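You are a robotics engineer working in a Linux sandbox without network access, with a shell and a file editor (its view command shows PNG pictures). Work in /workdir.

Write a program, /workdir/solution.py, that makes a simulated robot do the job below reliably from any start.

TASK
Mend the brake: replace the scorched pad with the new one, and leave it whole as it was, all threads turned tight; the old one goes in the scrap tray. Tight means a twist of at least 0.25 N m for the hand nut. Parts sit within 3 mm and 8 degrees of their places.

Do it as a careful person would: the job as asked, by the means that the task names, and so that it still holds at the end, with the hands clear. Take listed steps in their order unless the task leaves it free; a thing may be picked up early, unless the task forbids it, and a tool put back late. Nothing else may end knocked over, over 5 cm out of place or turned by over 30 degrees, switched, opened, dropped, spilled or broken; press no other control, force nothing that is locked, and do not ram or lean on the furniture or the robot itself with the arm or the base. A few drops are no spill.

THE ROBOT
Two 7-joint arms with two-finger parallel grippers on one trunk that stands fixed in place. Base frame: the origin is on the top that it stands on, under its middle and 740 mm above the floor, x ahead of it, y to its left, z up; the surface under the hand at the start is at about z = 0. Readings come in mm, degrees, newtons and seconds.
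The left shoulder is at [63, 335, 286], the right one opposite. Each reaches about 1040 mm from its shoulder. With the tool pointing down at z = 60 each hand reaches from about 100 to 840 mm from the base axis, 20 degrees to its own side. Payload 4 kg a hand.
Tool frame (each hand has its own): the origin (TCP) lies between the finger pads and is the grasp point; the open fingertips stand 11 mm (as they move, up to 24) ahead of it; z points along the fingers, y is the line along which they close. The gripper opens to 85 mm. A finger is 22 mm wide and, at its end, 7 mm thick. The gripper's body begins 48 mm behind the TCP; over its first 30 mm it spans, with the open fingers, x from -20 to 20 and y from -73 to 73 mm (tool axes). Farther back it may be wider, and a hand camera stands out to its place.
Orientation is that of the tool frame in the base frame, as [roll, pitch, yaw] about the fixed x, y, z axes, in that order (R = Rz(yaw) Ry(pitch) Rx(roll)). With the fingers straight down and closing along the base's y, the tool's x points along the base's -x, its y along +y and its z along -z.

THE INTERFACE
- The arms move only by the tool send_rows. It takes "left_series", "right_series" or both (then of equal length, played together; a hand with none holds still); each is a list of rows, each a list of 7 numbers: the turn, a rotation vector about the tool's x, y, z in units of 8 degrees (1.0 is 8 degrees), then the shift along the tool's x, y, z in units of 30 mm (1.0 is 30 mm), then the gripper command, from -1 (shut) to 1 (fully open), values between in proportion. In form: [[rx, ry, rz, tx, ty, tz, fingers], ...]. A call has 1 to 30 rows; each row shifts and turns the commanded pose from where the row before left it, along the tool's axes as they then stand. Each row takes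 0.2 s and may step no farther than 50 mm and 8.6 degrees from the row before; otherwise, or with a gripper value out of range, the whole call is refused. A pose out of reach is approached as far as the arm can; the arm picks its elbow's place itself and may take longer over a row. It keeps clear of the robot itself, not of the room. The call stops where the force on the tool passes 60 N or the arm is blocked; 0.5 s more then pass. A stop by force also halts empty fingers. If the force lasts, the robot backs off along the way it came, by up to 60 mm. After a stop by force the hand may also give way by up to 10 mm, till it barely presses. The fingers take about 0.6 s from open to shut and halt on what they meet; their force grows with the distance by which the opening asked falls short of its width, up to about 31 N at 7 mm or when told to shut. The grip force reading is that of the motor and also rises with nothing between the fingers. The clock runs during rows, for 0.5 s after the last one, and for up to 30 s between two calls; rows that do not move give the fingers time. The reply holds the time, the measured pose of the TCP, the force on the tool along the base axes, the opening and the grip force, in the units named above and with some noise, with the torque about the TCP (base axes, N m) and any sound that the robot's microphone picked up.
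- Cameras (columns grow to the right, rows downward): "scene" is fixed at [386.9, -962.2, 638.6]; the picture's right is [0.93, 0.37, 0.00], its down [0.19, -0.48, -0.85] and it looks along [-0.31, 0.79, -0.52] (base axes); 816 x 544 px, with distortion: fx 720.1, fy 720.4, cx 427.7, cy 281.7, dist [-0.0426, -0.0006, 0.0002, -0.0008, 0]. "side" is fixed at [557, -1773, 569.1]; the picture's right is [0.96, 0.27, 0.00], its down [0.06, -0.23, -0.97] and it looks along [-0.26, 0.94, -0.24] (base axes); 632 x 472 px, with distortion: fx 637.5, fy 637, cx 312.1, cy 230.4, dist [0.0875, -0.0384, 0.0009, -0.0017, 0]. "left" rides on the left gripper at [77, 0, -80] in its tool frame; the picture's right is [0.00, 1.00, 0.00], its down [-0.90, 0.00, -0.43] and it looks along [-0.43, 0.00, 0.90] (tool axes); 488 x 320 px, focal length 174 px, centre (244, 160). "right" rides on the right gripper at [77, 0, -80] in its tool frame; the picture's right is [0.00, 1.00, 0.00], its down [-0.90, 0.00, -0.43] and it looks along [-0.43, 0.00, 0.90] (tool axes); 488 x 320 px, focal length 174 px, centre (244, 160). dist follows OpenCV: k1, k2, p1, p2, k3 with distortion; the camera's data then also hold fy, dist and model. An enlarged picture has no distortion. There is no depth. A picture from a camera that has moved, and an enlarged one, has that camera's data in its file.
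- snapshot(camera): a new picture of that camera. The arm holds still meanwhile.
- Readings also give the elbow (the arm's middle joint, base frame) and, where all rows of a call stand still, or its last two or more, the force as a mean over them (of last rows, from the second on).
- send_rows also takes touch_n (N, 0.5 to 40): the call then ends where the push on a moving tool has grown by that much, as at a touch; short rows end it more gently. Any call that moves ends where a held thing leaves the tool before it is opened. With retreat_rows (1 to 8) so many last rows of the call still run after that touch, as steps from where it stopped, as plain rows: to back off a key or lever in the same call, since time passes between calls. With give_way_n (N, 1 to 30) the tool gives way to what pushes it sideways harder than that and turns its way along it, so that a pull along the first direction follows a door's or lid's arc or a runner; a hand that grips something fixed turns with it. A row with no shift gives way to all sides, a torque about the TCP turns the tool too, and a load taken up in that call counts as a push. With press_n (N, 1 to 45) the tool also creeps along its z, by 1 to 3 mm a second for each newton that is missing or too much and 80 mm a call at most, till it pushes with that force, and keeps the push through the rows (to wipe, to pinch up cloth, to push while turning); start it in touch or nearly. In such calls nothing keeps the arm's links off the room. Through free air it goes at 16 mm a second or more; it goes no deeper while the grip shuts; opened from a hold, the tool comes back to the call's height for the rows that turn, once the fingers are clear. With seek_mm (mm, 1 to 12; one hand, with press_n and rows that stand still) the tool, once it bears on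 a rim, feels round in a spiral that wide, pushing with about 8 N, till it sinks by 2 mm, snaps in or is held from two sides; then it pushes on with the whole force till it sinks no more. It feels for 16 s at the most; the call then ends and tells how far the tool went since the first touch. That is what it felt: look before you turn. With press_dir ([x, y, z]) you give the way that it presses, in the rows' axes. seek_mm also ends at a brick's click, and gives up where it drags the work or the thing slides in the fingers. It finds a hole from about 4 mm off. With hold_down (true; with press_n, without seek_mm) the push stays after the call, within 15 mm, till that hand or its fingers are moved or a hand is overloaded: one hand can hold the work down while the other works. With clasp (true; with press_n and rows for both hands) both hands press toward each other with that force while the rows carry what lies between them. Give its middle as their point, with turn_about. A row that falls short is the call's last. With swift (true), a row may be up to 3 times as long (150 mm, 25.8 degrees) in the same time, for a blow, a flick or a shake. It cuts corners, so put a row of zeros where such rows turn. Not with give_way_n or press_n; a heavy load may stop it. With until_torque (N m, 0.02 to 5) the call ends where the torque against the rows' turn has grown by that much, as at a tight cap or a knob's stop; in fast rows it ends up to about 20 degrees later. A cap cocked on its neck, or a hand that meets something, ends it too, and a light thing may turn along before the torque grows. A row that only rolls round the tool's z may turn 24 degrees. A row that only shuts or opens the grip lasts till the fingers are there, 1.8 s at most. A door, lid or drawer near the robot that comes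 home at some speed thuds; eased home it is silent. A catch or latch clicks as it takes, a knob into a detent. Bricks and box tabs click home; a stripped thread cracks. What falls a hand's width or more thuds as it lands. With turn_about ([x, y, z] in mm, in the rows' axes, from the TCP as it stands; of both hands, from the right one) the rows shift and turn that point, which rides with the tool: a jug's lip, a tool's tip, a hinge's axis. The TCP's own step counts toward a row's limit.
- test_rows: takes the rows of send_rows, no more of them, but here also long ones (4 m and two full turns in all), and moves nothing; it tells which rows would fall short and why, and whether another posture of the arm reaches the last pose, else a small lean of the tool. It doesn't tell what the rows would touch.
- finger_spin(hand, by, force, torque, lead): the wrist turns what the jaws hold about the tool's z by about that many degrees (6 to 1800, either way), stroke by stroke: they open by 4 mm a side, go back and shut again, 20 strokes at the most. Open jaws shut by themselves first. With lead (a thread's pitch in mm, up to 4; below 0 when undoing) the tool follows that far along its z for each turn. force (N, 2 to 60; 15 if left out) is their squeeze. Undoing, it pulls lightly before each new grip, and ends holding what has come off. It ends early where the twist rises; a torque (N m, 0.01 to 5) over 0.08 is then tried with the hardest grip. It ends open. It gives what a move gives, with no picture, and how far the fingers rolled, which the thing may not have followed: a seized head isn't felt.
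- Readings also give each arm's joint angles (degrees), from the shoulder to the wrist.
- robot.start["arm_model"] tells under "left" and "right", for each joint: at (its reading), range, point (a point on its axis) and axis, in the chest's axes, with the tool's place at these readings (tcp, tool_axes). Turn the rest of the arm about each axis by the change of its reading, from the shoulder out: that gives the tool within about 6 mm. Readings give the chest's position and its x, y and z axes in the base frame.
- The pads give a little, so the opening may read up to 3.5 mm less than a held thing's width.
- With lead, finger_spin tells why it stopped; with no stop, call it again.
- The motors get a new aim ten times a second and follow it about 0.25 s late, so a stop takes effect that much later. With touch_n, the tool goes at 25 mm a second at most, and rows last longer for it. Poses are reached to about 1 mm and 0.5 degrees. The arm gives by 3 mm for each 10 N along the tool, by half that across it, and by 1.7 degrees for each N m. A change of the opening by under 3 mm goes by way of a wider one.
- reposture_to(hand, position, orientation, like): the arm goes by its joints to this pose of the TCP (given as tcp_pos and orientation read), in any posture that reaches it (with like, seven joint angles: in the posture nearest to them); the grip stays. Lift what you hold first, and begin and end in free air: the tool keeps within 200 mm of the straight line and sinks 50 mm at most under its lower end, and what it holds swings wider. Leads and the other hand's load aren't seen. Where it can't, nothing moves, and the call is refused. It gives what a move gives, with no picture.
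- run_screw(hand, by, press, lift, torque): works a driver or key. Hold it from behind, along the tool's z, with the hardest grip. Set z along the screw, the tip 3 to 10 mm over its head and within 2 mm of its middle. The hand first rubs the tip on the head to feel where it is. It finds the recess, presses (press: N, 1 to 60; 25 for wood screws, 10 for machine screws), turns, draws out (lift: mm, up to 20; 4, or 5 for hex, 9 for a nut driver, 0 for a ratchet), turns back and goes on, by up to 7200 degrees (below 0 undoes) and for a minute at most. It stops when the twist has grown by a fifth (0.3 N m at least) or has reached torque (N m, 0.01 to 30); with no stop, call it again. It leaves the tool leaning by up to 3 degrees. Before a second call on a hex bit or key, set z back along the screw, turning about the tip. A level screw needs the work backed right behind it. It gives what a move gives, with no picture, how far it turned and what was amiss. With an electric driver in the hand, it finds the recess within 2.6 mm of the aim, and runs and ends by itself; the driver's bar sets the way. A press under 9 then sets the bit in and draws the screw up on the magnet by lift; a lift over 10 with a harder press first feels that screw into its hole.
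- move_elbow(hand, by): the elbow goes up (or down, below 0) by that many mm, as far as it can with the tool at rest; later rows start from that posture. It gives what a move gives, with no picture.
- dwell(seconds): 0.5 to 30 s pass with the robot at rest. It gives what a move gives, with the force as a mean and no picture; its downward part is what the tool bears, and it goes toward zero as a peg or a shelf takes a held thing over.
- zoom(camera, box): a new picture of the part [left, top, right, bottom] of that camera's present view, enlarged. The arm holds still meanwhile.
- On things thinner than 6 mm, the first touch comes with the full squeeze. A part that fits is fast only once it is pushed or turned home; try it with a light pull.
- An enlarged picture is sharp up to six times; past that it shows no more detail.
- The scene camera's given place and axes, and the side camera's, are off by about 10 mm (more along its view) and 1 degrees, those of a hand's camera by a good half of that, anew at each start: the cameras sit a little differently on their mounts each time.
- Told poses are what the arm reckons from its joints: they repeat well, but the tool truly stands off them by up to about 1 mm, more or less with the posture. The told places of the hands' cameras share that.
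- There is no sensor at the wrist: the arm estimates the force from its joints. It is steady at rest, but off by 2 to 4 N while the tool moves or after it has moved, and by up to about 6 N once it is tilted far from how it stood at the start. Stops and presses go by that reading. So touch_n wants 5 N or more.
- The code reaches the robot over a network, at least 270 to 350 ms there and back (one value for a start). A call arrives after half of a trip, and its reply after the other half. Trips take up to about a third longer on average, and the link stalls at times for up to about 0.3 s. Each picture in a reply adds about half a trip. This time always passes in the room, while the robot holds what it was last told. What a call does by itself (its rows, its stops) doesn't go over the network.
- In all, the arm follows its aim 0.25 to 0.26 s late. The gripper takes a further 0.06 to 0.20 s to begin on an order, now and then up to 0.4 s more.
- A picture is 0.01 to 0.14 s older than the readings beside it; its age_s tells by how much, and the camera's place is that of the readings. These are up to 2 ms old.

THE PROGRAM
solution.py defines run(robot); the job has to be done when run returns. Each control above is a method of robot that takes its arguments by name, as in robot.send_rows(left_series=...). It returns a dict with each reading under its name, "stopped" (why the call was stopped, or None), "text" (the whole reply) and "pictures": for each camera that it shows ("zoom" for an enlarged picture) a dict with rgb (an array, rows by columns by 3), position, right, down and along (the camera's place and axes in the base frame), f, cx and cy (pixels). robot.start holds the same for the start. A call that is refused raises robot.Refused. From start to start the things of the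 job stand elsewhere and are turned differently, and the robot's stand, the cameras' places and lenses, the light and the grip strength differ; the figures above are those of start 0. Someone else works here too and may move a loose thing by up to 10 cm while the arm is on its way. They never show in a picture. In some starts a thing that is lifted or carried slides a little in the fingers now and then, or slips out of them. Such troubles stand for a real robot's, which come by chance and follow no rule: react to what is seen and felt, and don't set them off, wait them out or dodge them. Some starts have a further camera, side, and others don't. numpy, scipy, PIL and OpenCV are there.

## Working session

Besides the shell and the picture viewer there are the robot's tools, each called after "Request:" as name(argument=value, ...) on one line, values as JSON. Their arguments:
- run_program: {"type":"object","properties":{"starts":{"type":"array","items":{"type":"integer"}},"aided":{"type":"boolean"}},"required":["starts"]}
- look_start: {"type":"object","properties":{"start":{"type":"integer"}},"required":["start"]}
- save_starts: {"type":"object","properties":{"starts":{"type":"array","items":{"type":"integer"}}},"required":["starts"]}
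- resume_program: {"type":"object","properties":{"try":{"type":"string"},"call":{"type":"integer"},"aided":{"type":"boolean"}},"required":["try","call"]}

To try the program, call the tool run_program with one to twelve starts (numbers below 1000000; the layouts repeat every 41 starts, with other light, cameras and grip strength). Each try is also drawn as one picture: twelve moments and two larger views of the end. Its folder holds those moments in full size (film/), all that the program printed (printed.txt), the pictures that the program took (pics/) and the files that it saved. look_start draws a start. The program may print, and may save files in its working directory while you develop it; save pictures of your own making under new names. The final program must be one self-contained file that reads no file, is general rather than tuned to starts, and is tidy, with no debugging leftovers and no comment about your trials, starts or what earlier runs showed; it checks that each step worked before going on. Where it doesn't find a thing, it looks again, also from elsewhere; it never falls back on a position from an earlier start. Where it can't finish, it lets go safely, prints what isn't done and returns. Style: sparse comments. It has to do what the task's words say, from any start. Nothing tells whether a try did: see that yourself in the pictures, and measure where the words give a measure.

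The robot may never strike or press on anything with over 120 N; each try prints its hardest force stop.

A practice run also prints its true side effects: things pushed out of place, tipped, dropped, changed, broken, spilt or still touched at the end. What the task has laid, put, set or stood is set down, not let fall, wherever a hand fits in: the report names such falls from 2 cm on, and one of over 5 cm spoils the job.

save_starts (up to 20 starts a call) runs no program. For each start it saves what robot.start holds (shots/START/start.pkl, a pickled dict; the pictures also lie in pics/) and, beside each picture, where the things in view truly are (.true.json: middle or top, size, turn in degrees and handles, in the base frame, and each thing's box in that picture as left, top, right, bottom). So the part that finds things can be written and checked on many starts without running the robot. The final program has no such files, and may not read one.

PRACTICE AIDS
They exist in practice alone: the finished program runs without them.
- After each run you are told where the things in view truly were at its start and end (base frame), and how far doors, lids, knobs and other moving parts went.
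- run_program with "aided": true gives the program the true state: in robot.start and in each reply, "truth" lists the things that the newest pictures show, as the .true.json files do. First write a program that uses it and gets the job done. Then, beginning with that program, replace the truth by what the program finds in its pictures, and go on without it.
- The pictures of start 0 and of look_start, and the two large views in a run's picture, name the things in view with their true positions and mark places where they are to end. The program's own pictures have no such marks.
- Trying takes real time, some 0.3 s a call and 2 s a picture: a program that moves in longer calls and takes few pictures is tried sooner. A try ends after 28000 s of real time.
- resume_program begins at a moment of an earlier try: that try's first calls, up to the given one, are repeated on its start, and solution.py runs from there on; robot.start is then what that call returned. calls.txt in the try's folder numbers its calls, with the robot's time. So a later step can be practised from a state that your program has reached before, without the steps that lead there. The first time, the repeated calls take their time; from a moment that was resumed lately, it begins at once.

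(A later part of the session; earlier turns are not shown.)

```bash
cd /workdir && ls -la . src dev && wc -l src/*.py && cat build.sh && cat dev/faults.py && cat dev/util.py dev/ed.py
```

```text
.:
total 136
drwxr-xr-x  9 agent agent  4096 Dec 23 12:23 .
drwxr-xr-x 22 root  root   4096 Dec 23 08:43 ..
drwxr-xr-x  2 agent agent  4096 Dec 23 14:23 __pycache__
-rwxr-xr-x  1 agent agent   568 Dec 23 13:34 build.sh
drwxr-xr-x  3 agent agent  4096 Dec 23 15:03 dev
-rw-r--r--  1 agent agent   672 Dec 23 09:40 mont.py
drwxr-xr-x  2 agent agent  4096 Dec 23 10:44 pics
drwxr-xr-x 45 agent agent  4096 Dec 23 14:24 runs
drwxr-xr-x 62 agent agent  4096 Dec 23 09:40 shots
-rw-r--r--  1 agent agent 89110 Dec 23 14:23 solution.py
drwxr-xr-x  2 agent agent  4096 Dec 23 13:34 src
drwxr-xr-x  3 agent agent  4096 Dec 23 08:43 start0
-rw-r--r--  1 agent agent   927 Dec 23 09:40 tab.py

dev:
total 368
drwxr-xr-x 3 agent agent   4096 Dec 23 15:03 .
drwxr-xr-x 9 agent agent   4096 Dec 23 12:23 ..
-rwxr-xr-x 1 agent agent    252 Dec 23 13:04 L
-rw-r--r-- 1 agent agent 145894 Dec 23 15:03 c1.pkl
-rw-r--r-- 1 agent agent   3327 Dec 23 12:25 d0.txt
-rw-r--r-- 1 agent agent   3204 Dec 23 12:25 d1.txt
-rw-r--r-- 1 agent agent    646 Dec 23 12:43 dbg.py
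-rw-r--r-- 1 agent agent   4456 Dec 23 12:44 dry.py
-rw-r--r-- 1 agent agent   1113 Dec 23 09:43 e1.py
-rw-r--r-- 1 agent agent   3156 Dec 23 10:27 e2.py
-rw-r--r-- 1 agent agent   1175 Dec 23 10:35 e3.py
-rw-r--r-- 1 agent agent   1652 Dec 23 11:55 e4.py
-rw-r--r-- 1 agent agent   1773 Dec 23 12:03 e5.py
-rw-r--r-- 1 agent agent    680 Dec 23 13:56 ed.py
-rw-r--r-- 1 agent agent   2691 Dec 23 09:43 explib.py
-rw-r--r-- 1 agent agent    473 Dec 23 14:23 faults.py
-rw-r--r-- 1 agent agent   2048 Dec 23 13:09 load.py
-rw-r--r-- 1 agent agent   1469 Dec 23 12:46 mapv.py
-rw-r--r-- 1 agent agent   2731 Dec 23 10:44 measure.py
-rw-r--r-- 1 agent agent   1475 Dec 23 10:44 measure2.py
-rw-r--r-- 1 agent agent    820 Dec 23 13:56 re_m.py
-rw-r--r-- 1 agent agent    852 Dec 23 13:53 rec.py
-rw-r--r-- 1 agent agent   1269 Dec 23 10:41 shape.py
-rw-r--r-- 1 agent agent   2123 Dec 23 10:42 shape2.py
-rw-r--r-- 1 agent agent  82792 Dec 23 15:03 sol.py
drwxr-xr-x 2 agent agent   4096 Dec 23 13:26 src_old
-rw-r--r-- 1 agent agent   1748 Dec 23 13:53 st.py
-rw-r--r-- 1 agent agent    810 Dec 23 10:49 t_coarse.py
-rw-r--r-- 1 agent agent    323 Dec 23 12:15 t_f.py
-rw-r--r-- 1 agent agent   1597 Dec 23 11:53 t_fine.py
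-rw-r--r-- 1 agent agent   1222 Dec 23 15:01 t_lie.py
-rw-r--r-- 1 agent agent   2016 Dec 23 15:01 t_sil.py
-rw-r--r-- 1 agent agent    752 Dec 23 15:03 t_sil2.py
-rw-r--r-- 1 agent agent    978 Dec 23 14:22 t_tray.py
-rw-r--r-- 1 agent agent    561 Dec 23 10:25 tile.py
-rw-r--r-- 1 agent agent   1596 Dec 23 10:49 util.py

src:
total 108
drwxr-xr-x 2 agent agent  4096 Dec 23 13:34 .
drwxr-xr-x 9 agent agent  4096 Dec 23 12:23 ..
-rw-r--r-- 1 agent agent  7341 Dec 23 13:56 a_model.py
-rw-r--r-- 1 agent agent 22291 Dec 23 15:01 b_vision.py
-rw-r--r-- 1 agent agent  7396 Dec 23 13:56 c_room.py
-rw-r--r-- 1 agent agent 17004 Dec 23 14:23 d_arm.py
-rw-r--r-- 1 agent agent 10690 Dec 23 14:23 e_look.py
-rw-r--r-- 1 agent agent 18070 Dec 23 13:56 f_job.py
-rw-r--r-- 1 agent agent  6795 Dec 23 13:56 z_dev.py
  208 src/a_model.py
  439 src/b_vision.py
  164 src/c_room.py
  347 src/d_arm.py
  219 src/e_look.py
  427 src/f_job.py
  148 src/z_dev.py
 1952 total
#!/bin/bash
# build.sh: with the development tail (faults from dev/faults.py); build.sh final: without
cd /workdir
if [ "$1" = final ]; then cat src/[a-y]_*.py > solution.py
else cat src/[a-z]_*.py > solution.py; python - <<'P'
import pickle,numpy as np
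F=eval(open('dev/faults.py').read())
F={tuple(int(round(v)) for v in pickle.load(open(f'shots/{s}/start.pkl','rb'))['right_tcp_pos'][:2]):f for s,f in F.items()}
s=open('solution.py').read().replace('__FAULTS__',repr(F)); open('solution.py','w').write(s)
P
fi
python -m py_compile solution.py && wc -l solution.py
{2: [("brake spring", 1, 2, 0), ("new pad", 1, 5, 24)],
 3: [("hand nut", 1, 1, 0), ("thrust collar", 2, 7, 0)],
 8: [("pressure plate", 1, 0, 0), ("hand nut", 2, 5, 0)],
 10: [("scorched pad", 1, 0, 0), ("pressure plate", 2, 3, 0)],
 17: [("brake spring", 2, 2, 24), ("hand nut", 2, 1, 32)],
 19: [("pressure plate", 1, 6, 0), ("new pad", 1, 9, 0)],
 21: [("thrust collar", 1, 1, 16), ("scorched pad", 1, 2, 24)],
 4: [("hand nut", 1, 3, 24), ("brake spring", 1, 1, 16)]}
import sys,json,glob,pickle,time,cv2,numpy as np
np.set_printoptions(precision=1,suppress=True,linewidth=200)
src=''.join(open(f).read() for f in sorted(glob.glob('/workdir/src/[a-y]_*.py')))
open('/workdir/dev/sol.py','w').write(src)
from sol import *
def truth(s):
    T={}
    for f in sorted(glob.glob(f'/workdir/shots/{s}/pics/*.true.json')):
        for t in json.load(open(f))['things']:
            T[t['name']]=np.array([*t.get('centre',t.get('top'))[:2],t['yaw']])
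    return T
def start(s): return pickle.load(open(f'/workdir/shots/{s}/start.pkl','rb'))
def pic(f):
    c=json.load(open(f+'.json')); c['rgb']=cv2.imread(f+'.png')[:,:,::-1]; return c
def tool_of(c):
    C=np.array([c['right'],c['down'],c['along']]).T; N=np.array([[0,1,0],[-.9027,0,-.4304],[-.4304,0,.9027]]).T
    R=C@N.T; return R,np.array(c['position'])-R@[77,0,-80]
def draw(v,body,axes,origin,im=None,col=(0,255,0),k=1):
    if im is None:
        im=(255*v.rgb[:,:,::-1]**.7*(0.6+0.4*v.free[...,None])).astype(np.uint8).copy(); im=cv2.resize(im,None,fx=k,fy=k)
    for u in v.project(body.edges(v,axes,origin)[0]@axes.T+origin): cv2.circle(im,(int((u[0]+.5)*k),int((u[1]+.5)*k)),1 if k>1 else 0,col,-1)
    return im
def tile(ims,cols,out='/workdir/pics/t.png',k=1):
    h=max(i.shape[0] for i in ims); w=max(i.shape[1] for i in ims)
    ims=[np.pad(i,((0,h-i.shape[0]),(0,w-i.shape[1]),(0,0))) for i in ims]
    while len(ims)%cols: ims.append(ims[0]*0)
    im=np.vstack([np.hstack(ims[i:i+cols]) for i in range(0,len(ims),cols)])
    cv2.imwrite(out,cv2.resize(im,None,fx=k,fy=k,interpolation=cv2.INTER_AREA))
import glob
def sub(old,new,n=1):
    hits=[f for f in sorted(glob.glob('/workdir/src/*.py')) if old in open(f).read()]
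    assert len(hits)==1,(hits,old)
    s=open(hits[0]).read(); assert s.count(old)==n,(s.count(old),old)
    open(hits[0],'w').write(s.replace(old,new))
def block(first,nxt,new):
    """replace from `first` up to (not including) `nxt`; nxt None = to the end of file"""
    hits=[f for f in sorted(glob.glob('/workdir/src/*.py')) if first in open(f).read()]
    assert len(hits)==1,(hits,first)
    s=open(hits[0]).read(); assert s.count(first)==1
    a=s.index(first); b=len(s) if nxt is None else s.index(nxt,a+1)
    open(hits[0],'w').write(s[:a]+new+s[b:])
```

```bash
cd /workdir && cat src/a_model.py src/b_vision.py
```

```text
"""Replace the scorched pad of the coil feed brake.

Lengths are in mm, angles in degrees. A tool pose is [x, y, z, heading, lean]: the heading is
where the hand's camera stands, the lean is about the closing line and raises that camera.
"""
import re
from dataclasses import dataclass
from itertools import islice

import cv2
import numpy as np
from scipy import ndimage
from scipy.optimize import least_squares
from scipy.spatial.transform import Rotation

UP = np.array([0.0, 0.0, 1.0])
OPEN, SHUT = 85.0, 0.0


class Trouble(Exception):
    """A step did not work."""


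# ---------------------------------------------------------------- geometry

def wrap(angle):
    return (angle + 180.0) % 360.0 - 180.0


def norm(v):
    return np.linalg.norm(v, axis=-1)


def bearing(v):
    return np.degrees(np.arctan2(v[..., 1], v[..., 0]))


def level(angle):
    a = np.radians(angle)
    return np.stack([np.cos(a), np.sin(a), np.zeros_like(a)], -1)


def at(xy, z=0.0):
    return np.array([xy[0], xy[1], z], float)


def turned(angle):
    return np.stack([level(angle), level(angle + 90.0), level(angle) * 0 + UP], -1)


def tipped(tilt, towards):
    return Rotation.from_euler("yz", [tilt, towards], degrees=True).as_matrix()


def rotation(vector):
    return Rotation.from_rotvec(vector, degrees=True).as_matrix()


def tool_axes(heading, lean):
    out, t = level(heading), np.radians(lean)[..., None]
    x = np.cos(t) * out + np.sin(t) * UP
    z = np.sin(t) * out - np.cos(t) * UP
    return np.stack([x, np.cross(z, x), z], -1)


def raised(pose, by):
    return pose + np.array([0, 0, by, 0, 0])


def grid(*axes):
    return np.stack(np.meshgrid(*axes, indexing="ij"), -1).reshape(-1, len(axes))


def span(half, step):
    n = int(round(half / step))
    return np.arange(-n, n + 1) * float(step)


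def square(half, step, heights=(0.0,)):
    return grid(span(half, step), span(half, step), heights)


def circle(radius, z, n):
    return radius * level(np.arange(n) * 360.0 / n) + z * UP


def rectangle(half, z):
    return np.array([(sx * half[0], sy * half[1], z) for sx, sy in ((-1, -1), (1, -1), (1, 1), (-1, 1))])


def outline(corners, n):
    """Points along the sides of a polygon, and the sides' directions."""
    a = np.array(corners, float)
    side = np.roll(a, -1, 0) - a
    points = a[:, None] + np.linspace(0.08, 0.92, n)[None, :, None] * side[:, None]
    return points.reshape(-1, 3), np.repeat(side / norm(side)[:, None], n, 0)


def in_base(points, place):
    """Points of a thing that stands on the bench at [x, y, yaw]."""
    return points @ turned(place[2]).T + at(place)


def in_thing(points, place):
    return (points - at(place)) @ turned(place[2])


# ---------------------------------------------------------------- the things

@dataclass(frozen=True)
class Part:
    name: str
    colour: str
    half: float         # half its height
    barrels: tuple      # (radius, bottom, top) about its middle, from the lowest up
    bore: float
    width: float        # between the shut fingers
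    opening: float      # of the fingers round it
    depth: float        # how far the fingertips reach past its middle
    seat: float         # height of its middle in the brake
    lobes: int = 0

    @property
    def radius(self):
        return max(self.barrels)[0]

    @property
    def reversible(self):
        return len(self.barrels) == 1

    def standoff(self, tilt):
        """Height of its middle over what it rests on."""
        t = np.radians(tilt)
        return self.half * abs(np.cos(t)) + self.radius * abs(np.sin(t))


NUT = Part("hand nut", "black", 9.0, ((14.0, -9, -5), (20.0, -5, 8.5)), 5.3, 41.5, 57.0, 6.5, 102.0, lobes=7)
COLLAR = Part("thrust collar", "brass", 5.0, ((19.6, -4.5, 4.5),), 10.7, 38.5, 54.0, 3.5, 88.0)
SPRING = Part("brake spring", "red", 10.0, ((17.2, -8, 8),), 10.8, 33.5, 50.0, 7.0, 73.0)
PLATE = Part("pressure plate", "steel", 10.5, ((60.0, -10.5, -5.5), (18.3, -5.5, 10.5)), 10.7, 36.5, 53.0, 3.5, 52.5)
OLD_PAD = Part("scorched pad", "black", 10.0, ((14.0, -9.5, 9.5),), 0.0, 28.0, 39.0, 0.0, 32.0)
NEW_PAD = Part("new pad", "orange", 10.0, ((14.0, -9.5, 9.5),), 0.0, 28.0, 39.0, 0.0, 32.0)
STACK = (PLATE, SPRING, COLLAR, NUT)

BASE_HALF, BASE_TOP = (85.0, 85.0), 10.0
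DISC = (68.5, 10.0, 21.5)
SHAFT = ((10.0, 22.0, 89.0), (5.0, 89.0, 107.5))
POCKETS, PAD_TOP = circle(44.0, NEW_PAD.seat, 6), NEW_PAD.seat + NEW_PAD.half
PITCH, THREAD_START = 1.5, 111.0
TRAY_HALF, TRAY_RIM, TRAY_FLOOR = (60.0, 50.0), 30.0, 4.0
LEAFLET_HALF, LEAFLET_FOOT, LEAFLET_RIDGE, LEAFLET_TOP = 210.0, 96.5, 37.5, 265.0
LEAFLET_FACE = np.array([(-LEAFLET_HALF, -LEAFLET_FOOT, 0), (LEAFLET_HALF, -LEAFLET_FOOT, 0),
                         (LEAFLET_HALF, LEAFLET_RIDGE, LEAFLET_TOP), (-LEAFLET_HALF, LEAFLET_RIDGE, LEAFLET_TOP)])
LEAFLET_SOLID = np.vstack([outline(LEAFLET_FACE, 9)[0], LEAFLET_FACE, rectangle((LEAFLET_HALF, LEAFLET_FOOT), 0)])
MAST_ROD = np.array([(-5.0, 0, 110), (-160, 0, 740)])
MAST_SOLIDS = (np.vstack([circle(46, z, 12) for z in (0, 90)]), grid([-117, 73], [-30, 30], [85, 125]),
               (np.linspace(*MAST_ROD, 20)[:, None] + circle(21, 0, 8)).reshape(-1, 3))


@dataclass
class Lie:
    """Where a part's middle is, and how far and which way its top is tipped."""
    middle: np.ndarray
    tilt: float = 0.0
    towards: float = 0.0

    @property
    def axes(self):
        return tipped(self.tilt, self.towards)


# ---------------------------------------------------------------- the hand

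UPPER_ARM, FOREARM, WRIST = 421.0, 314.5, 309.6
HAND_CAMERA = np.array([77.0, 0.0, -80.0])
HAND_CAMERA_AXES = np.array([[0, 1, 0], [-0.9027, 0, -0.4304], [-0.4304, 0, 0.9027]]).T


def tip_ahead(opening):
    """How far the fingertips stand ahead of the TCP."""
    return np.sqrt(57.1 ** 2 - (opening / 2 - 5.3) ** 2) - 32.3


def finger_solids(opening):
    """Corners of the convex pieces of the gripper that its own camera sees, in the tool frame."""
    tip, y = tip_ahead(opening), opening / 2
    pieces = [grid([-38, 38], [-42, 42], [-70, -52]), grid([-20, 20], [-42, 42], [-70, -46])]
    for s in (-1, 1):
        pieces += [np.vstack([grid([-11.5, 11.5], [s * y, s * (y + 7.5)], [tip - 42, tip - 5]),
                              grid([-8, 8], [s * y, s * (y + 7.5)], [tip - 1.5])]),
                   grid([-9, 9], [s * (y + 6), s * (y + 14)], [tip - 42, tip - 11]),
                   np.vstack([grid([-15, 15], [s * y, s * (y + 20)], [tip - 37]),
                              grid([-21, 21], [s * 5, s * 78], [-60])])]
    return pieces


def hand_balls(opening):
    """[x, y, z, radius] of balls that fill the wrist, the cameras and the gripper, in the tool frame."""
    tip, y = tip_ahead(opening), opening / 2
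    balls = [(0, 0, z, 39) for z in range(-105, -270, -32)]
    balls += [(0, 0, -WRIST, 55), (0, 0, -66, 20), (82, 0, -92, 19), (85, 0, -112, 19), (55, 0, -100, 14),
              (-44, 0, -92, 13), (-44, 0, -114, 13), (58, 0, -152, 22)]
    for s in (-1, 1):
        balls += [(58, s * 28, -152, 22), (0, s * 25, -64, 21), (0, s * (40 + 0.14 * opening), -62, 21),
                  (0, s * (y + 12), tip - 48, 17), (0, s * (y + 7), tip - 29, 11)]
        for side in (-1, 1):
            balls += [(4 * side, s * (y + 7), tip - 16, 7.5), (6 * side, s * (y + 3.5), tip - 5, 5)]
    return np.array(balls, float)


# ---------------------------------------------------------------- pictures

HUES = {"red": (3, 11), "orange": (29, 9), "brass": (44, 9), "blue": (208, 20)}


class View:
    """One picture and the place of its camera."""

    def __init__(self, picture):
        self.rgb = np.asarray(picture["rgb"], np.float32) / 255
        self.eye = np.array(picture["position"], float)
        self.axes = np.array([picture[k] for k in ("right", "down", "along")], float).T
        self.f = np.array([picture["f"], picture.get("fy", picture["f"])], float)
        self.centre = np.array([picture["cx"], picture["cy"]], float) - 0.5
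        self.dist = picture.get("dist")
        self.fixed = True
        self.tone = cv2.GaussianBlur(np.log(self.rgb + 0.06), (0, 0), 0.9)
        self.free = np.ones(self.rgb.shape[:2], np.float32)
        self.grey = self.own_grey()
        self.maps = {}

    def own_grey(self):
        top = self.rgb.max(2)
        dull = (top - self.rgb.min(2) < 0.3 * top) & (top > 0.15) & (self.free > 0)
        return np.median(self.rgb[dull], 0) if dull.sum() > 500 else np.full(3, 0.4)

    def project(self, points):
        d = (points - self.eye) @ self.axes
        xy = d[..., :2] / np.maximum(d[..., 2:], 1.0)
        if self.dist is not None:
            r2 = np.minimum((xy ** 2).sum(-1, keepdims=True), 1.5)
            xy = xy * (1 + self.dist[0] * r2 + self.dist[1] * r2 ** 2)
        return np.clip(xy * self.f + self.centre, -9e3, 9e3)

    def scale(self, point):
        return self.f[0] / max((point - self.eye) @ self.axes[:, 2], 30.0)

    def hide(self, solid):
        solid = solid[(solid - self.eye) @ self.axes[:, 2] > 10]
        if len(solid) > 2:
            cv2.fillConvexPoly(self.free, cv2.convexHull(np.round(self.project(solid)).astype(np.int32)), 0)

    @staticmethod
    def read(image, uv):
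        flat = uv.reshape(-1, 2).astype(np.float32)
        padded = np.resize(flat, (len(flat) // 1024 + 1, 1024, 2))
        got = cv2.remap(image, padded, None, cv2.INTER_LINEAR)
        return got.reshape(-1, *image.shape[2:])[:len(flat)].reshape(*uv.shape[:-1], *image.shape[2:])

    def tint(self, colour):
        """How much each pixel is of this colour, from 0 to 1."""
        if colour not in self.maps:
            rgb = cv2.GaussianBlur(self.rgb, (0, 0), 0.7) * (self.grey.mean() / self.grey) ** 0.5
            hue, sat, val = cv2.split(cv2.cvtColor(rgb.astype(np.float32), cv2.COLOR_RGB2HSV))
            val = val / self.grey.mean()
            if colour == "black":
                factors = [(0.85 - val) / 0.5, (0.65 - sat) / 0.15]
            elif colour == "steel":
                factors = [(val - 0.35) / 0.2, (0.4 - sat) / 0.1]
            else:
                middle, half = HUES[colour]
                factors = [(half + 4 - abs(wrap(hue - middle))) / 6, (sat - 0.3) / 0.15, (val - 0.1) / 0.1]
            self.maps[colour] = np.clip(factors, 0, 1).prod(0).astype(np.float32)
        return self.maps[colour] * self.free

    def share(self, colour, points):
        """The share of this colour among the points in sight."""
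        uv = self.project(points)
        return self.read(self.tint(colour), uv).mean(-1) / np.maximum(self.read(self.free, uv).mean(-1), 0.4)

    def edge(self, uv, along, blur):
        """How clearly an edge runs this way through each pixel, from 0 to 1."""
        key = round(float(blur), 1)
        if key not in self.maps:
            tone = cv2.GaussianBlur(self.tone, (0, 0), key)
            gx, gy = (cv2.Sobel(tone, -1, *d, scale=np.hypot(key, 1.2) / 8) for d in ((1, 0), (0, 1)))
            self.maps[key] = np.dstack([(gx * gx).sum(2), (gx * gy).sum(2), (gy * gy).sum(2)])
        tx, ty = np.moveaxis(along, -1, 0) / (norm(along) + 1e-6)
        xx, xy, yy = np.moveaxis(self.read(self.maps[key], uv), -1, 0)
        across = xx * ty ** 2 - 2 * xy * tx * ty + yy * tx ** 2
        match = np.maximum(2 * across - xx - yy, 0) / (xx + yy + 1e-6)
        strength = np.sqrt(xx + yy)
        return match ** 2 * strength / (strength + 0.08)

    def mean_in_sight(self, values, uv, weights):
        seen = self.read(self.free, uv) * weights
        return (values * seen).sum(-1) / np.maximum(seen.sum(-1), 0.6 * weights.sum(-1) + 1e-6)

    def contour(self, points, tangents, blur):
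        """How well edges run through the points, from 0 to 1."""
        uv = self.project(points)
        along = self.project(points + tangents) - uv
        return self.mean_in_sight(self.edge(uv, along, blur), uv, norm(along))

    def silhouette(self, points):
        """How much of the points' outline has an edge within 2 mm of it, from 0 to 1."""
        hull = cv2.convexHull(self.project(points).astype(np.float32))[:, 0]
        hull = np.vstack([hull, hull[0]])
        way = np.r_[0, np.cumsum(norm(np.diff(hull, axis=0)))]
        uv = np.stack([np.interp(np.arange(60) * way[-1] / 60, way, c) for c in hull.T], 1)
        along = np.roll(uv, -1, 0) - np.roll(uv, 1, 0)
        normal = along[:, ::-1] * [1, -1] / (norm(along)[:, None] + 1e-6)
        comb = uv + span(2, 0.4)[:, None, None] * self.scale(points.mean(0)) * normal
        return self.mean_in_sight(np.clip(self.edge(comb, along, 0.8).max(0) / 0.25 - 0.8, 0, 1), uv, np.ones(60))


class Body:
    """The edges of a thing made of upright barrels (radius, bottom, top, x, y, lobes), bores and lines."""

    def __init__(self, barrels=(), bores=(), lines=()):
        self.barrels = [(*barrel, 0, 0, 0)[:6] for barrel in barrels]
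        points, tangents = [p for p, _ in lines], [t for _, t in lines]
        rims = [(r, z, x, y, lobes) for r, z0, z1, x, y, lobes in self.barrels for z in (z0, z1)]
        for r, z, x, y, lobes in rims + [(r, z, 0, 0, 0) for r, z in bores]:
            n = int(20 + r * 1.6)
            wave = bool(lobes) * np.cos(lobes * np.arange(n) * 2 * np.pi / n)
            ring = circle(1.0, 0.0, n) * (r + wave)[:, None] + [x, y, z]
            along = np.roll(ring, -1, 0) - np.roll(ring, 1, 0)
            points.append(ring)
            tangents.append(along / norm(along)[:, None])
        self.points, self.tangents = np.vstack(points), np.vstack(tangents)

    def in_sight(self, points, eye):
        ray = eye - points
        rise = np.where(abs(ray[:, 2]) < 1e-3, 1e-3, ray[:, 2])
        seen = np.ones(len(points), bool)
        for r, z0, z1, x, y, lobes in self.barrels:
            t0, t1 = np.sort([(z - points[:, 2]) / rise for z in (z0 + 0.3, z1 - 0.3)], 0).clip(0, 1)
            off = points[:, :2] - [x, y]
            t = np.clip(-(off * ray[:, :2]).sum(1) / ((ray[:, :2] ** 2).sum(1) + 1e-6), t0, t1)
            seen &= (t1 <= t0) | (norm(off + t[:, None] * ray[:, :2]) > r - (1.3 if lobes else 0.2))
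        return seen

    def edges(self, view, axes, origin):
        """The edges that the view can see, in the body's own frame."""
        eye = (view.eye - origin) @ axes
        points, tangents = [self.points], [self.tangents]
        for r, z0, z1, x, y, lobes in self.barrels:
            away = np.hypot(eye[0] - x, eye[1] - y)
            if z1 - z0 > 8 and away > 1.5 * r and not lobes:
                for sign in (-1, 1):
                    foot = r * level(bearing(eye[:2] - [x, y]) + sign * np.degrees(np.arccos(r / away)))
                    heights = np.arange(z0 + 2, z1 - 1, 2.0)
                    points.append(foot + [x, y, 0] + heights[:, None] * UP)
                    tangents.append(np.tile(UP, (len(heights), 1)))
        points, tangents = np.vstack(points), np.vstack(tangents)
        seen = self.in_sight(points, eye)
        return points[seen], tangents[seen]


def body_of(part):
    barrels = [(r, z0, z1, 0, 0, part.lobes * (r == part.radius)) for r, z0, z1 in part.barrels]
    return Body(barrels, [(part.bore, z) for z in (barrels[0][1], barrels[-1][2]) if part.bore])


def finger_edges(opening):
    """The light side faces of the finger pads and the far edges of their inner faces, in the tool frame."""
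    tip, lines = tip_ahead(opening), []
    for s in (-1, 1):
        inner, outer = s * (opening / 2 + 1.3), s * (opening / 2 + 6.45)
        lines.append(outline([(11, inner, tip - 5.6), (11, outer, tip - 5.6),
                              (11, outer, tip - 39.6), (11, inner, tip - 39.6)], 10))
        lines.append((grid([-11], [s * (opening / 2 + 0.8)], tip - np.linspace(8, 30, 8)), np.tile(UP, (8, 1))))
    return Body(lines=lines)


WHOLE_BRAKE = Body([DISC] + [(r, z0 + part.seat, z1 + part.seat) for part in STACK for r, z0, z1 in part.barrels],
                   [(NUT.bore, NUT.seat + NUT.half)], [outline(rectangle(BASE_HALF, BASE_TOP - 0.5), 22)])
OPEN_BRAKE = Body([DISC, *SHAFT] + [(NEW_PAD.radius, z - 2, PAD_TOP - 0.5, x, y) for x, y, z in POCKETS])
TRAY = Body(lines=[outline(rectangle(TRAY_HALF, TRAY_RIM), 16)])
LEAFLET = Body(lines=[outline(LEAFLET_FACE, 40)])


# ---------------------------------------------------------------- matching edges

def search(views, body, turns, origins, step):
    """How well the body's edges show, for each turn and each origin."""
    scores, centre = np.zeros((len(turns), len(origins))), origins.mean(0)
    for view in views:
        blur = np.clip(0.5 * step * view.scale(centre), 0.8, 6)
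        for score, axes in zip(scores, turns):
            points, tangents = body.edges(view, axes, centre)
            some = slice(None, None, len(points) // 140 + 1)
            score += view.contour(points[some] @ axes.T + origins[:, None], tangents[some] @ axes.T, blur)
    return scores / len(views)


def best_pose(views, body, turns, origins, step):
    turn, origin = divmod(search(views, body, turns, origins, step).argmax(), len(origins))
    return turns[turn], origins[origin]


def trace(view, body, axes, origin, reach):
    """Pairs the body's edge points with the picture's edges up to `reach` pixels off."""
    points, tangents = body.edges(view, axes, origin)
    uv = view.project(points @ axes.T + origin)
    t = view.project((points + tangents) @ axes.T + origin) - uv
    normal = t[:, ::-1] * [1, -1] / (norm(t)[:, None] + 1e-9)
    steps = span(reach + 1.5, 0.5)
    comb = uv[:, None] + steps[None, :, None] * normal[:, None]
    keep = view.read(view.free, comb).min(1) > 0.9
    points, uv, normal, comb = points[keep], uv[keep], normal[keep], comb[keep]
    profile = view.read(view.tone, comb)
    slope, steps = norm(profile[:, 4:] - profile[:, :-4]), steps[3:-3]
    a, b, c = slope[:, :-2], slope[:, 1:-1], slope[:, 2:]
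    peak = np.where((b >= a) & (b > c), b / (b + 0.15), 0) * np.exp(-(steps / reach) ** 2)
    rows, best = np.arange(len(uv)), peak.argmax(1)
    a, b, c = a[rows, best], b[rows, best], c[rows, best]
    off = steps[best] + np.clip(0.25 * (a - c) / np.minimum(a - 2 * b + c, -1e-6), -0.5, 0.5)
    weight = np.where((peak[rows, best] > 0) & (b > 0.03), b / (b + 0.1), 0)
    return points, uv + off[:, None] * normal, normal, weight


FLAT, TUMBLING = np.array([10, 10, 0, 0, 0, 10]), np.array([10, 10, 10, 20, 20, 20])


def fit(views, body, axes, origin, freedom, reaches=(7, 4, 2.5, 2.5)):
    """Draws a pose onto the edges, within a freedom of shift and turn; gives it and the share of edges met."""
    def pose(x):
        return rotation(x[3:] * freedom[3:]) @ axes, origin + x[:3] * freedom[:3]

    def misfits(x):
        turn, place = pose(x)
        return np.concatenate([((view.project(points @ turn.T + place) - target) * normal).sum(1) * weight
                               for view, (points, target, normal, weight) in zip(views, traced)] + [0.5 * x])

    x = np.zeros(6)
    for reach in reaches:
        traced = [trace(view, body, *pose(x), reach) for view in views]
        x = least_squares(misfits, x, loss="cauchy", f_scale=reach / 5, max_nfev=20).x
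    weights = np.concatenate([pairs[3] for pairs in traced])
    met = abs(misfits(x)[:-6]) < 1.3 * weights
    return (*pose(x), met.sum() / max(len(met), 30 * len(views)))


def align(view, body, near, half, step, yaws):
    """The [x, y, yaw] of a body that stands on the bench, and the share of edges met."""
    pose = best_pose([view], body, turned(yaws), square(half, step) + at(near), step)
    axes, origin, met = fit([view], body, *pose, FLAT)
    return at(origin, bearing(axes[:, 0])), met


class HandCamera:
    """A hand's camera, with its true place in the tool frame."""

    def __init__(self, picture, tcp):
        self.axes, self.eye, self.greys = HAND_CAMERA_AXES, HAND_CAMERA, []
        self.f, self.size = picture["f"], np.array(np.shape(picture["rgb"])[1::-1])
        self.shift = tcp - self.told_tool(View(picture))[1]

    @staticmethod
    def told_tool(view):
        axes = view.axes @ HAND_CAMERA_AXES.T
        return axes, view.eye - axes @ HAND_CAMERA

    def view(self, picture, opening):
        view = View(picture)
        axes, tcp = self.told_tool(view)
        view.axes, view.eye, view.fixed = axes @ self.axes, tcp + self.shift + axes @ self.eye, False
        for solid in finger_solids(opening):
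            view.hide(solid @ axes.T + tcp + self.shift)
        if picture["f"] < 1.01 * self.f or not self.greys:
            self.greys.append(view.own_grey())
        view.grey = np.median(self.greys, 0)
        return view

    def box(self, point, radius):
        """The part of the picture that shows what lies within `radius` of a point in the tool frame."""
        d = (point - self.eye) @ self.axes
        scale = self.f / max(d[2], 30.0)
        half = self.size / 2 * np.clip(2 * radius * scale / self.size[1], 1 / 6, 1)
        middle = np.clip(self.size / 2 + d[:2] * scale, half, self.size - half)
        return [int(v) for v in np.r_[middle - half, middle + half]]

    def calibrate(self, picture, opening):
        """Finds the camera's place from where it sees the fingers."""
        view, body = View(picture), finger_edges(opening)
        axes, tcp = self.told_tool(view)
        for half, step in ((18, 1.5), (3, 0.6)):
            shifts = square(half, step, span(1.2 * half, 2 * step)) @ view.axes.T
            tcp = best_pose([view], body, [axes], tcp + shifts, step)[1]
        axes, tcp, met = fit([view], body, axes, tcp, np.array([9, 9, 9, 0.3, 0.3, 0.3]), (7, 5, 3, 2.5))
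        if met > 0.6:
            self.axes, self.eye = axes.T @ view.axes, axes.T @ (view.eye - tcp)


# ---------------------------------------------------------------- finding things

def patch(radius, z):
    return np.vstack([circle(radius, z, 8), circle(radius / 2, z, 4)])


def core(part):
    """Points inside a part's widest barrel."""
    radius, bottom, top = max(part.barrels)
    return circle((radius + part.bore) / 2, (bottom + top) / 2, 10)


def brake_look(view, spots):
    def share(colour, points):
        return view.share(colour, spots[:, None] + points)
    blue = share("blue", circle(66, 19, 24)) - share("blue", np.vstack([circle(100, 5, 12), circle(25, 47, 6)]))
    stack = sum(share(part.colour, circle(part.radius * 0.8, part.seat, 6)) for part in STACK[1:])
    return np.maximum(blue, 0) * (1 + stack) / 2


def tray_look(view, spots):
    inside, around = (view.share("red", spots[:, None] + points) for points in (patch(42, 20), circle(92, 20, 12)))
    return np.maximum(inside - around, 0) ** 2


def part_look(part):
    def look(view, spots):
        middles = spots[:, None] + part.half * UP
        if part is PLATE:
            rim = circle(part.radius, part.barrels[0][2], 24)
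            return view.contour(middles + rim, np.cross(UP, rim) / part.radius, 1.5) ** 2
        sectors = view.share(part.colour, middles[:, None] + circle(part.radius + 18, 0, 12).reshape(6, 2, 3))
        return np.maximum(view.share(part.colour, middles + core(part)) - np.sort(sectors)[:, -2], 0)
    return look


def vote(views, look, likely=None, count=1):
    """Bench places where the views, each within its own error, agree on a thing; the best first."""
    xs, ys = np.arange(-300.0, 760, 6), span(800, 6)
    spots = grid(xs, ys, [0.0])
    total = np.zeros((len(xs), len(ys)))
    for view in views:
        score = look(view, spots).reshape(total.shape)
        slack, trust, peak = (13, 0.6, 0.05) if view.fixed else (5, 1.0, 0.3)
        total += trust * (ndimage.maximum_filter(score, slack) + peak * score)
    total = ndimage.gaussian_filter(total, 0.8).ravel() * (likely(spots) if likely else 1)
    found = []
    while len(found) < count and total.max() > 0.12:
        found.append(spots[total.argmax()])
        total[norm(spots - found[-1]) < 70] = 0
    return found


def find_leaflet(views, brake):
    """The leaflet's [x, y, yaw], by the step from its white face to what lies round it."""
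    rim, along = outline(LEAFLET_FACE, 7)
    normal = np.cross(LEAFLET_FACE[1] - LEAFLET_FACE[0], LEAFLET_FACE[3] - LEAFLET_FACE[0])
    inward = np.cross(normal / norm(normal), along)

    def score(places, margin, some):
        turn = turned(places[:, 2]).transpose(0, 2, 1)
        origin = (places * [1, 1, 0])[:, None]
        total = np.zeros(len(places))
        for view in some:
            pale = np.log(cv2.GaussianBlur(cv2.dilate(view.rgb.min(2), np.ones((3, 3))), (0, 0), 1) + 0.06)
            white = np.percentile(pale, 97)
            inner, outer = (view.project((rim + s * margin * inward) @ turn + origin) for s in (1, -1))
            seen = view.read(view.free, inner) * view.read(view.free, outer)
            face = view.read(pale, inner)
            step = np.clip(face - view.read(pale, outer), -0.15, 0.4)
            total += (seen * np.where(step > 0, step * np.clip((face - white + 0.5) / 0.3, 0, 1), step)).mean(1)
        return total

    places = square(480, 24, np.arange(0.0, 360, 7.5))
    facing = (places * level(places[:, 2] + 90)).sum(1) > 130
    places = places[facing] + at(brake)
    coarse = np.concatenate([score(some, 26, views) for some in np.array_split(places, 8)])
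    places = (places[np.argsort(-coarse)[:25], None] + square(16, 8, span(4, 2))).reshape(-1, 3)
    places = places[score(places, 14, views).argmax()] + square(28, 4, span(4, 1))
    close = [view for view in views if not view.fixed]
    best = places[(score(places, 7, close) + 0.3 * score(places, 12, views)).argmax()]
    axes, origin, _ = fit(close, LEAFLET, turned(best[2]), at(best), np.array([5, 5, 0, 0, 0, 2]), (3, 2))
    return at(origin, bearing(axes[:, 0]))


def bench_reach(views, brake, side, known):
    """How far the bench is seen to go on from the brake, to one side, beyond the points known to be on it."""
    out, across = level(brake[2] + side), level(brake[2] + side + 90)
    known = known - at(brake)
    offsets = np.arange((known @ out).max(), (known @ out).max() + 450, 6)
    along = np.linspace(max((known @ across).min(), -350), min((known @ across).max(), 350), 50)
    lines = at(brake) + offsets[:, None, None] * out + along[:, None] * across
    in_sight, edge = np.zeros((2, len(offsets)), bool)
    for view in views:
        inner, outer = (view.project(lines + s * out) for s in (-10, 10))
        seen = view.read(view.free, inner) * view.read(view.free, outer) > 0.99
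        steps = view.read(view.tone, inner) - view.read(view.tone, outer)
        for i in np.flatnonzero(seen.sum(1) >= 20):
            in_sight[i] = True
            edge[i] |= norm(np.median(steps[i, seen[i]], 0)) > 0.2
    return offsets[np.argmax(np.r_[(edge | ~in_sight)[:-1], True])]


def measure_tray(view, near):
    """The tray's [x, y, yaw], and how well it shows there."""
    place, met = align(view, TRAY, near, 24, 4, np.arange(0.0, 180, 5))
    return place, met * view.share("red", in_base(TRAY.points * [0.88, 0.88, 1], place)) ** 3


def measure(views, part, turns, middles, step, freedom, starts, least):
    """The pose among these, made exact, at which all views show the part; None if they don't."""
    body, found = body_of(part), []

    def shares(axes, places, colour=part.colour):
        return [view.share(colour, places[..., None, :] + core(part) @ axes.T) for view in views]

    scores = search(views, body, turns, middles, step) * [0.2 + np.mean(shares(axes, middles), 0) for axes in turns]
    spins = turned(np.arange(max(part.lobes, 1)) * 360.0 / max(part.lobes, 1) ** 2)
    for turn in np.argsort(-scores.max(1))[:starts]:
        axes, middle, _ = fit(views, body, turns[turn], middles[scores[turn].argmax()], freedom, (7, 4))
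        axes, middle = best_pose(views, body, axes @ spins, middle + square(1, 1), 1)
        axes, middle, _ = fit(views, body, axes, middle, freedom, (4, 2.5, 2.5))
        shown = min(search([view], body, [axes], middle + square(1.5, 0.5) @ view.axes.T, 0).max() for view in views)
        glare = shares(axes, middle, "steel") if part.colour == "black" else []
        found.append((shown * min(max(shares(axes, middle) + glare) / 0.3, 1), axes, middle))
    merit, axes, middle = max(found, key=lambda entry: entry[0])
    return (axes, middle) if merit > least else None


def measure_shifted(view, part, lie, half, least=0.45):
    """The lie of a part that has at most been shifted by `half`; None if it is not there."""
    pose = measure([view], part, [lie.axes], square(half, 2) + lie.middle, 2, FLAT, 1, least)
    return pose and Lie(pose[1], lie.tilt, lie.towards)


def measure_tumbled(views, part, middles):
    """The lie of a part that may have any tilt; None if it is not at these middles."""
    steepest = 20 if part is PLATE else 90 if part.reversible else 180
    turns = [tipped(tilt, towards) for tilt in np.linspace(0, steepest, max(steepest // 22, 2) + 1)
             for towards in np.linspace(0, 360, int(1 + 16 * np.sin(np.radians(tilt)) ** 0.7), endpoint=False)]
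    if part is not PLATE:
        ball = np.vstack([core(part), core(part)[:, ::-1]]) * 0.8
        filled = np.prod([0.1 + view.share(part.colour, middles[:, None] + ball) for view in views], 0)
        middles = middles[np.argsort(-filled)[:900]]
    pose = measure(views, part, turns, middles, 4.0, TUMBLING, 6, 0.5)
    if pose is None:
        return None
    axis, middle = pose[0][:, 2], pose[1]
    axis = -axis if part.reversible and axis[2] < 0 else axis
    tilt = np.degrees(np.arccos(np.clip(axis[2], -1, 1)))
    return Lie(middle, tilt, bearing(axis)) if tilt > (4 if part is PLATE else 14) else Lie(middle)
```

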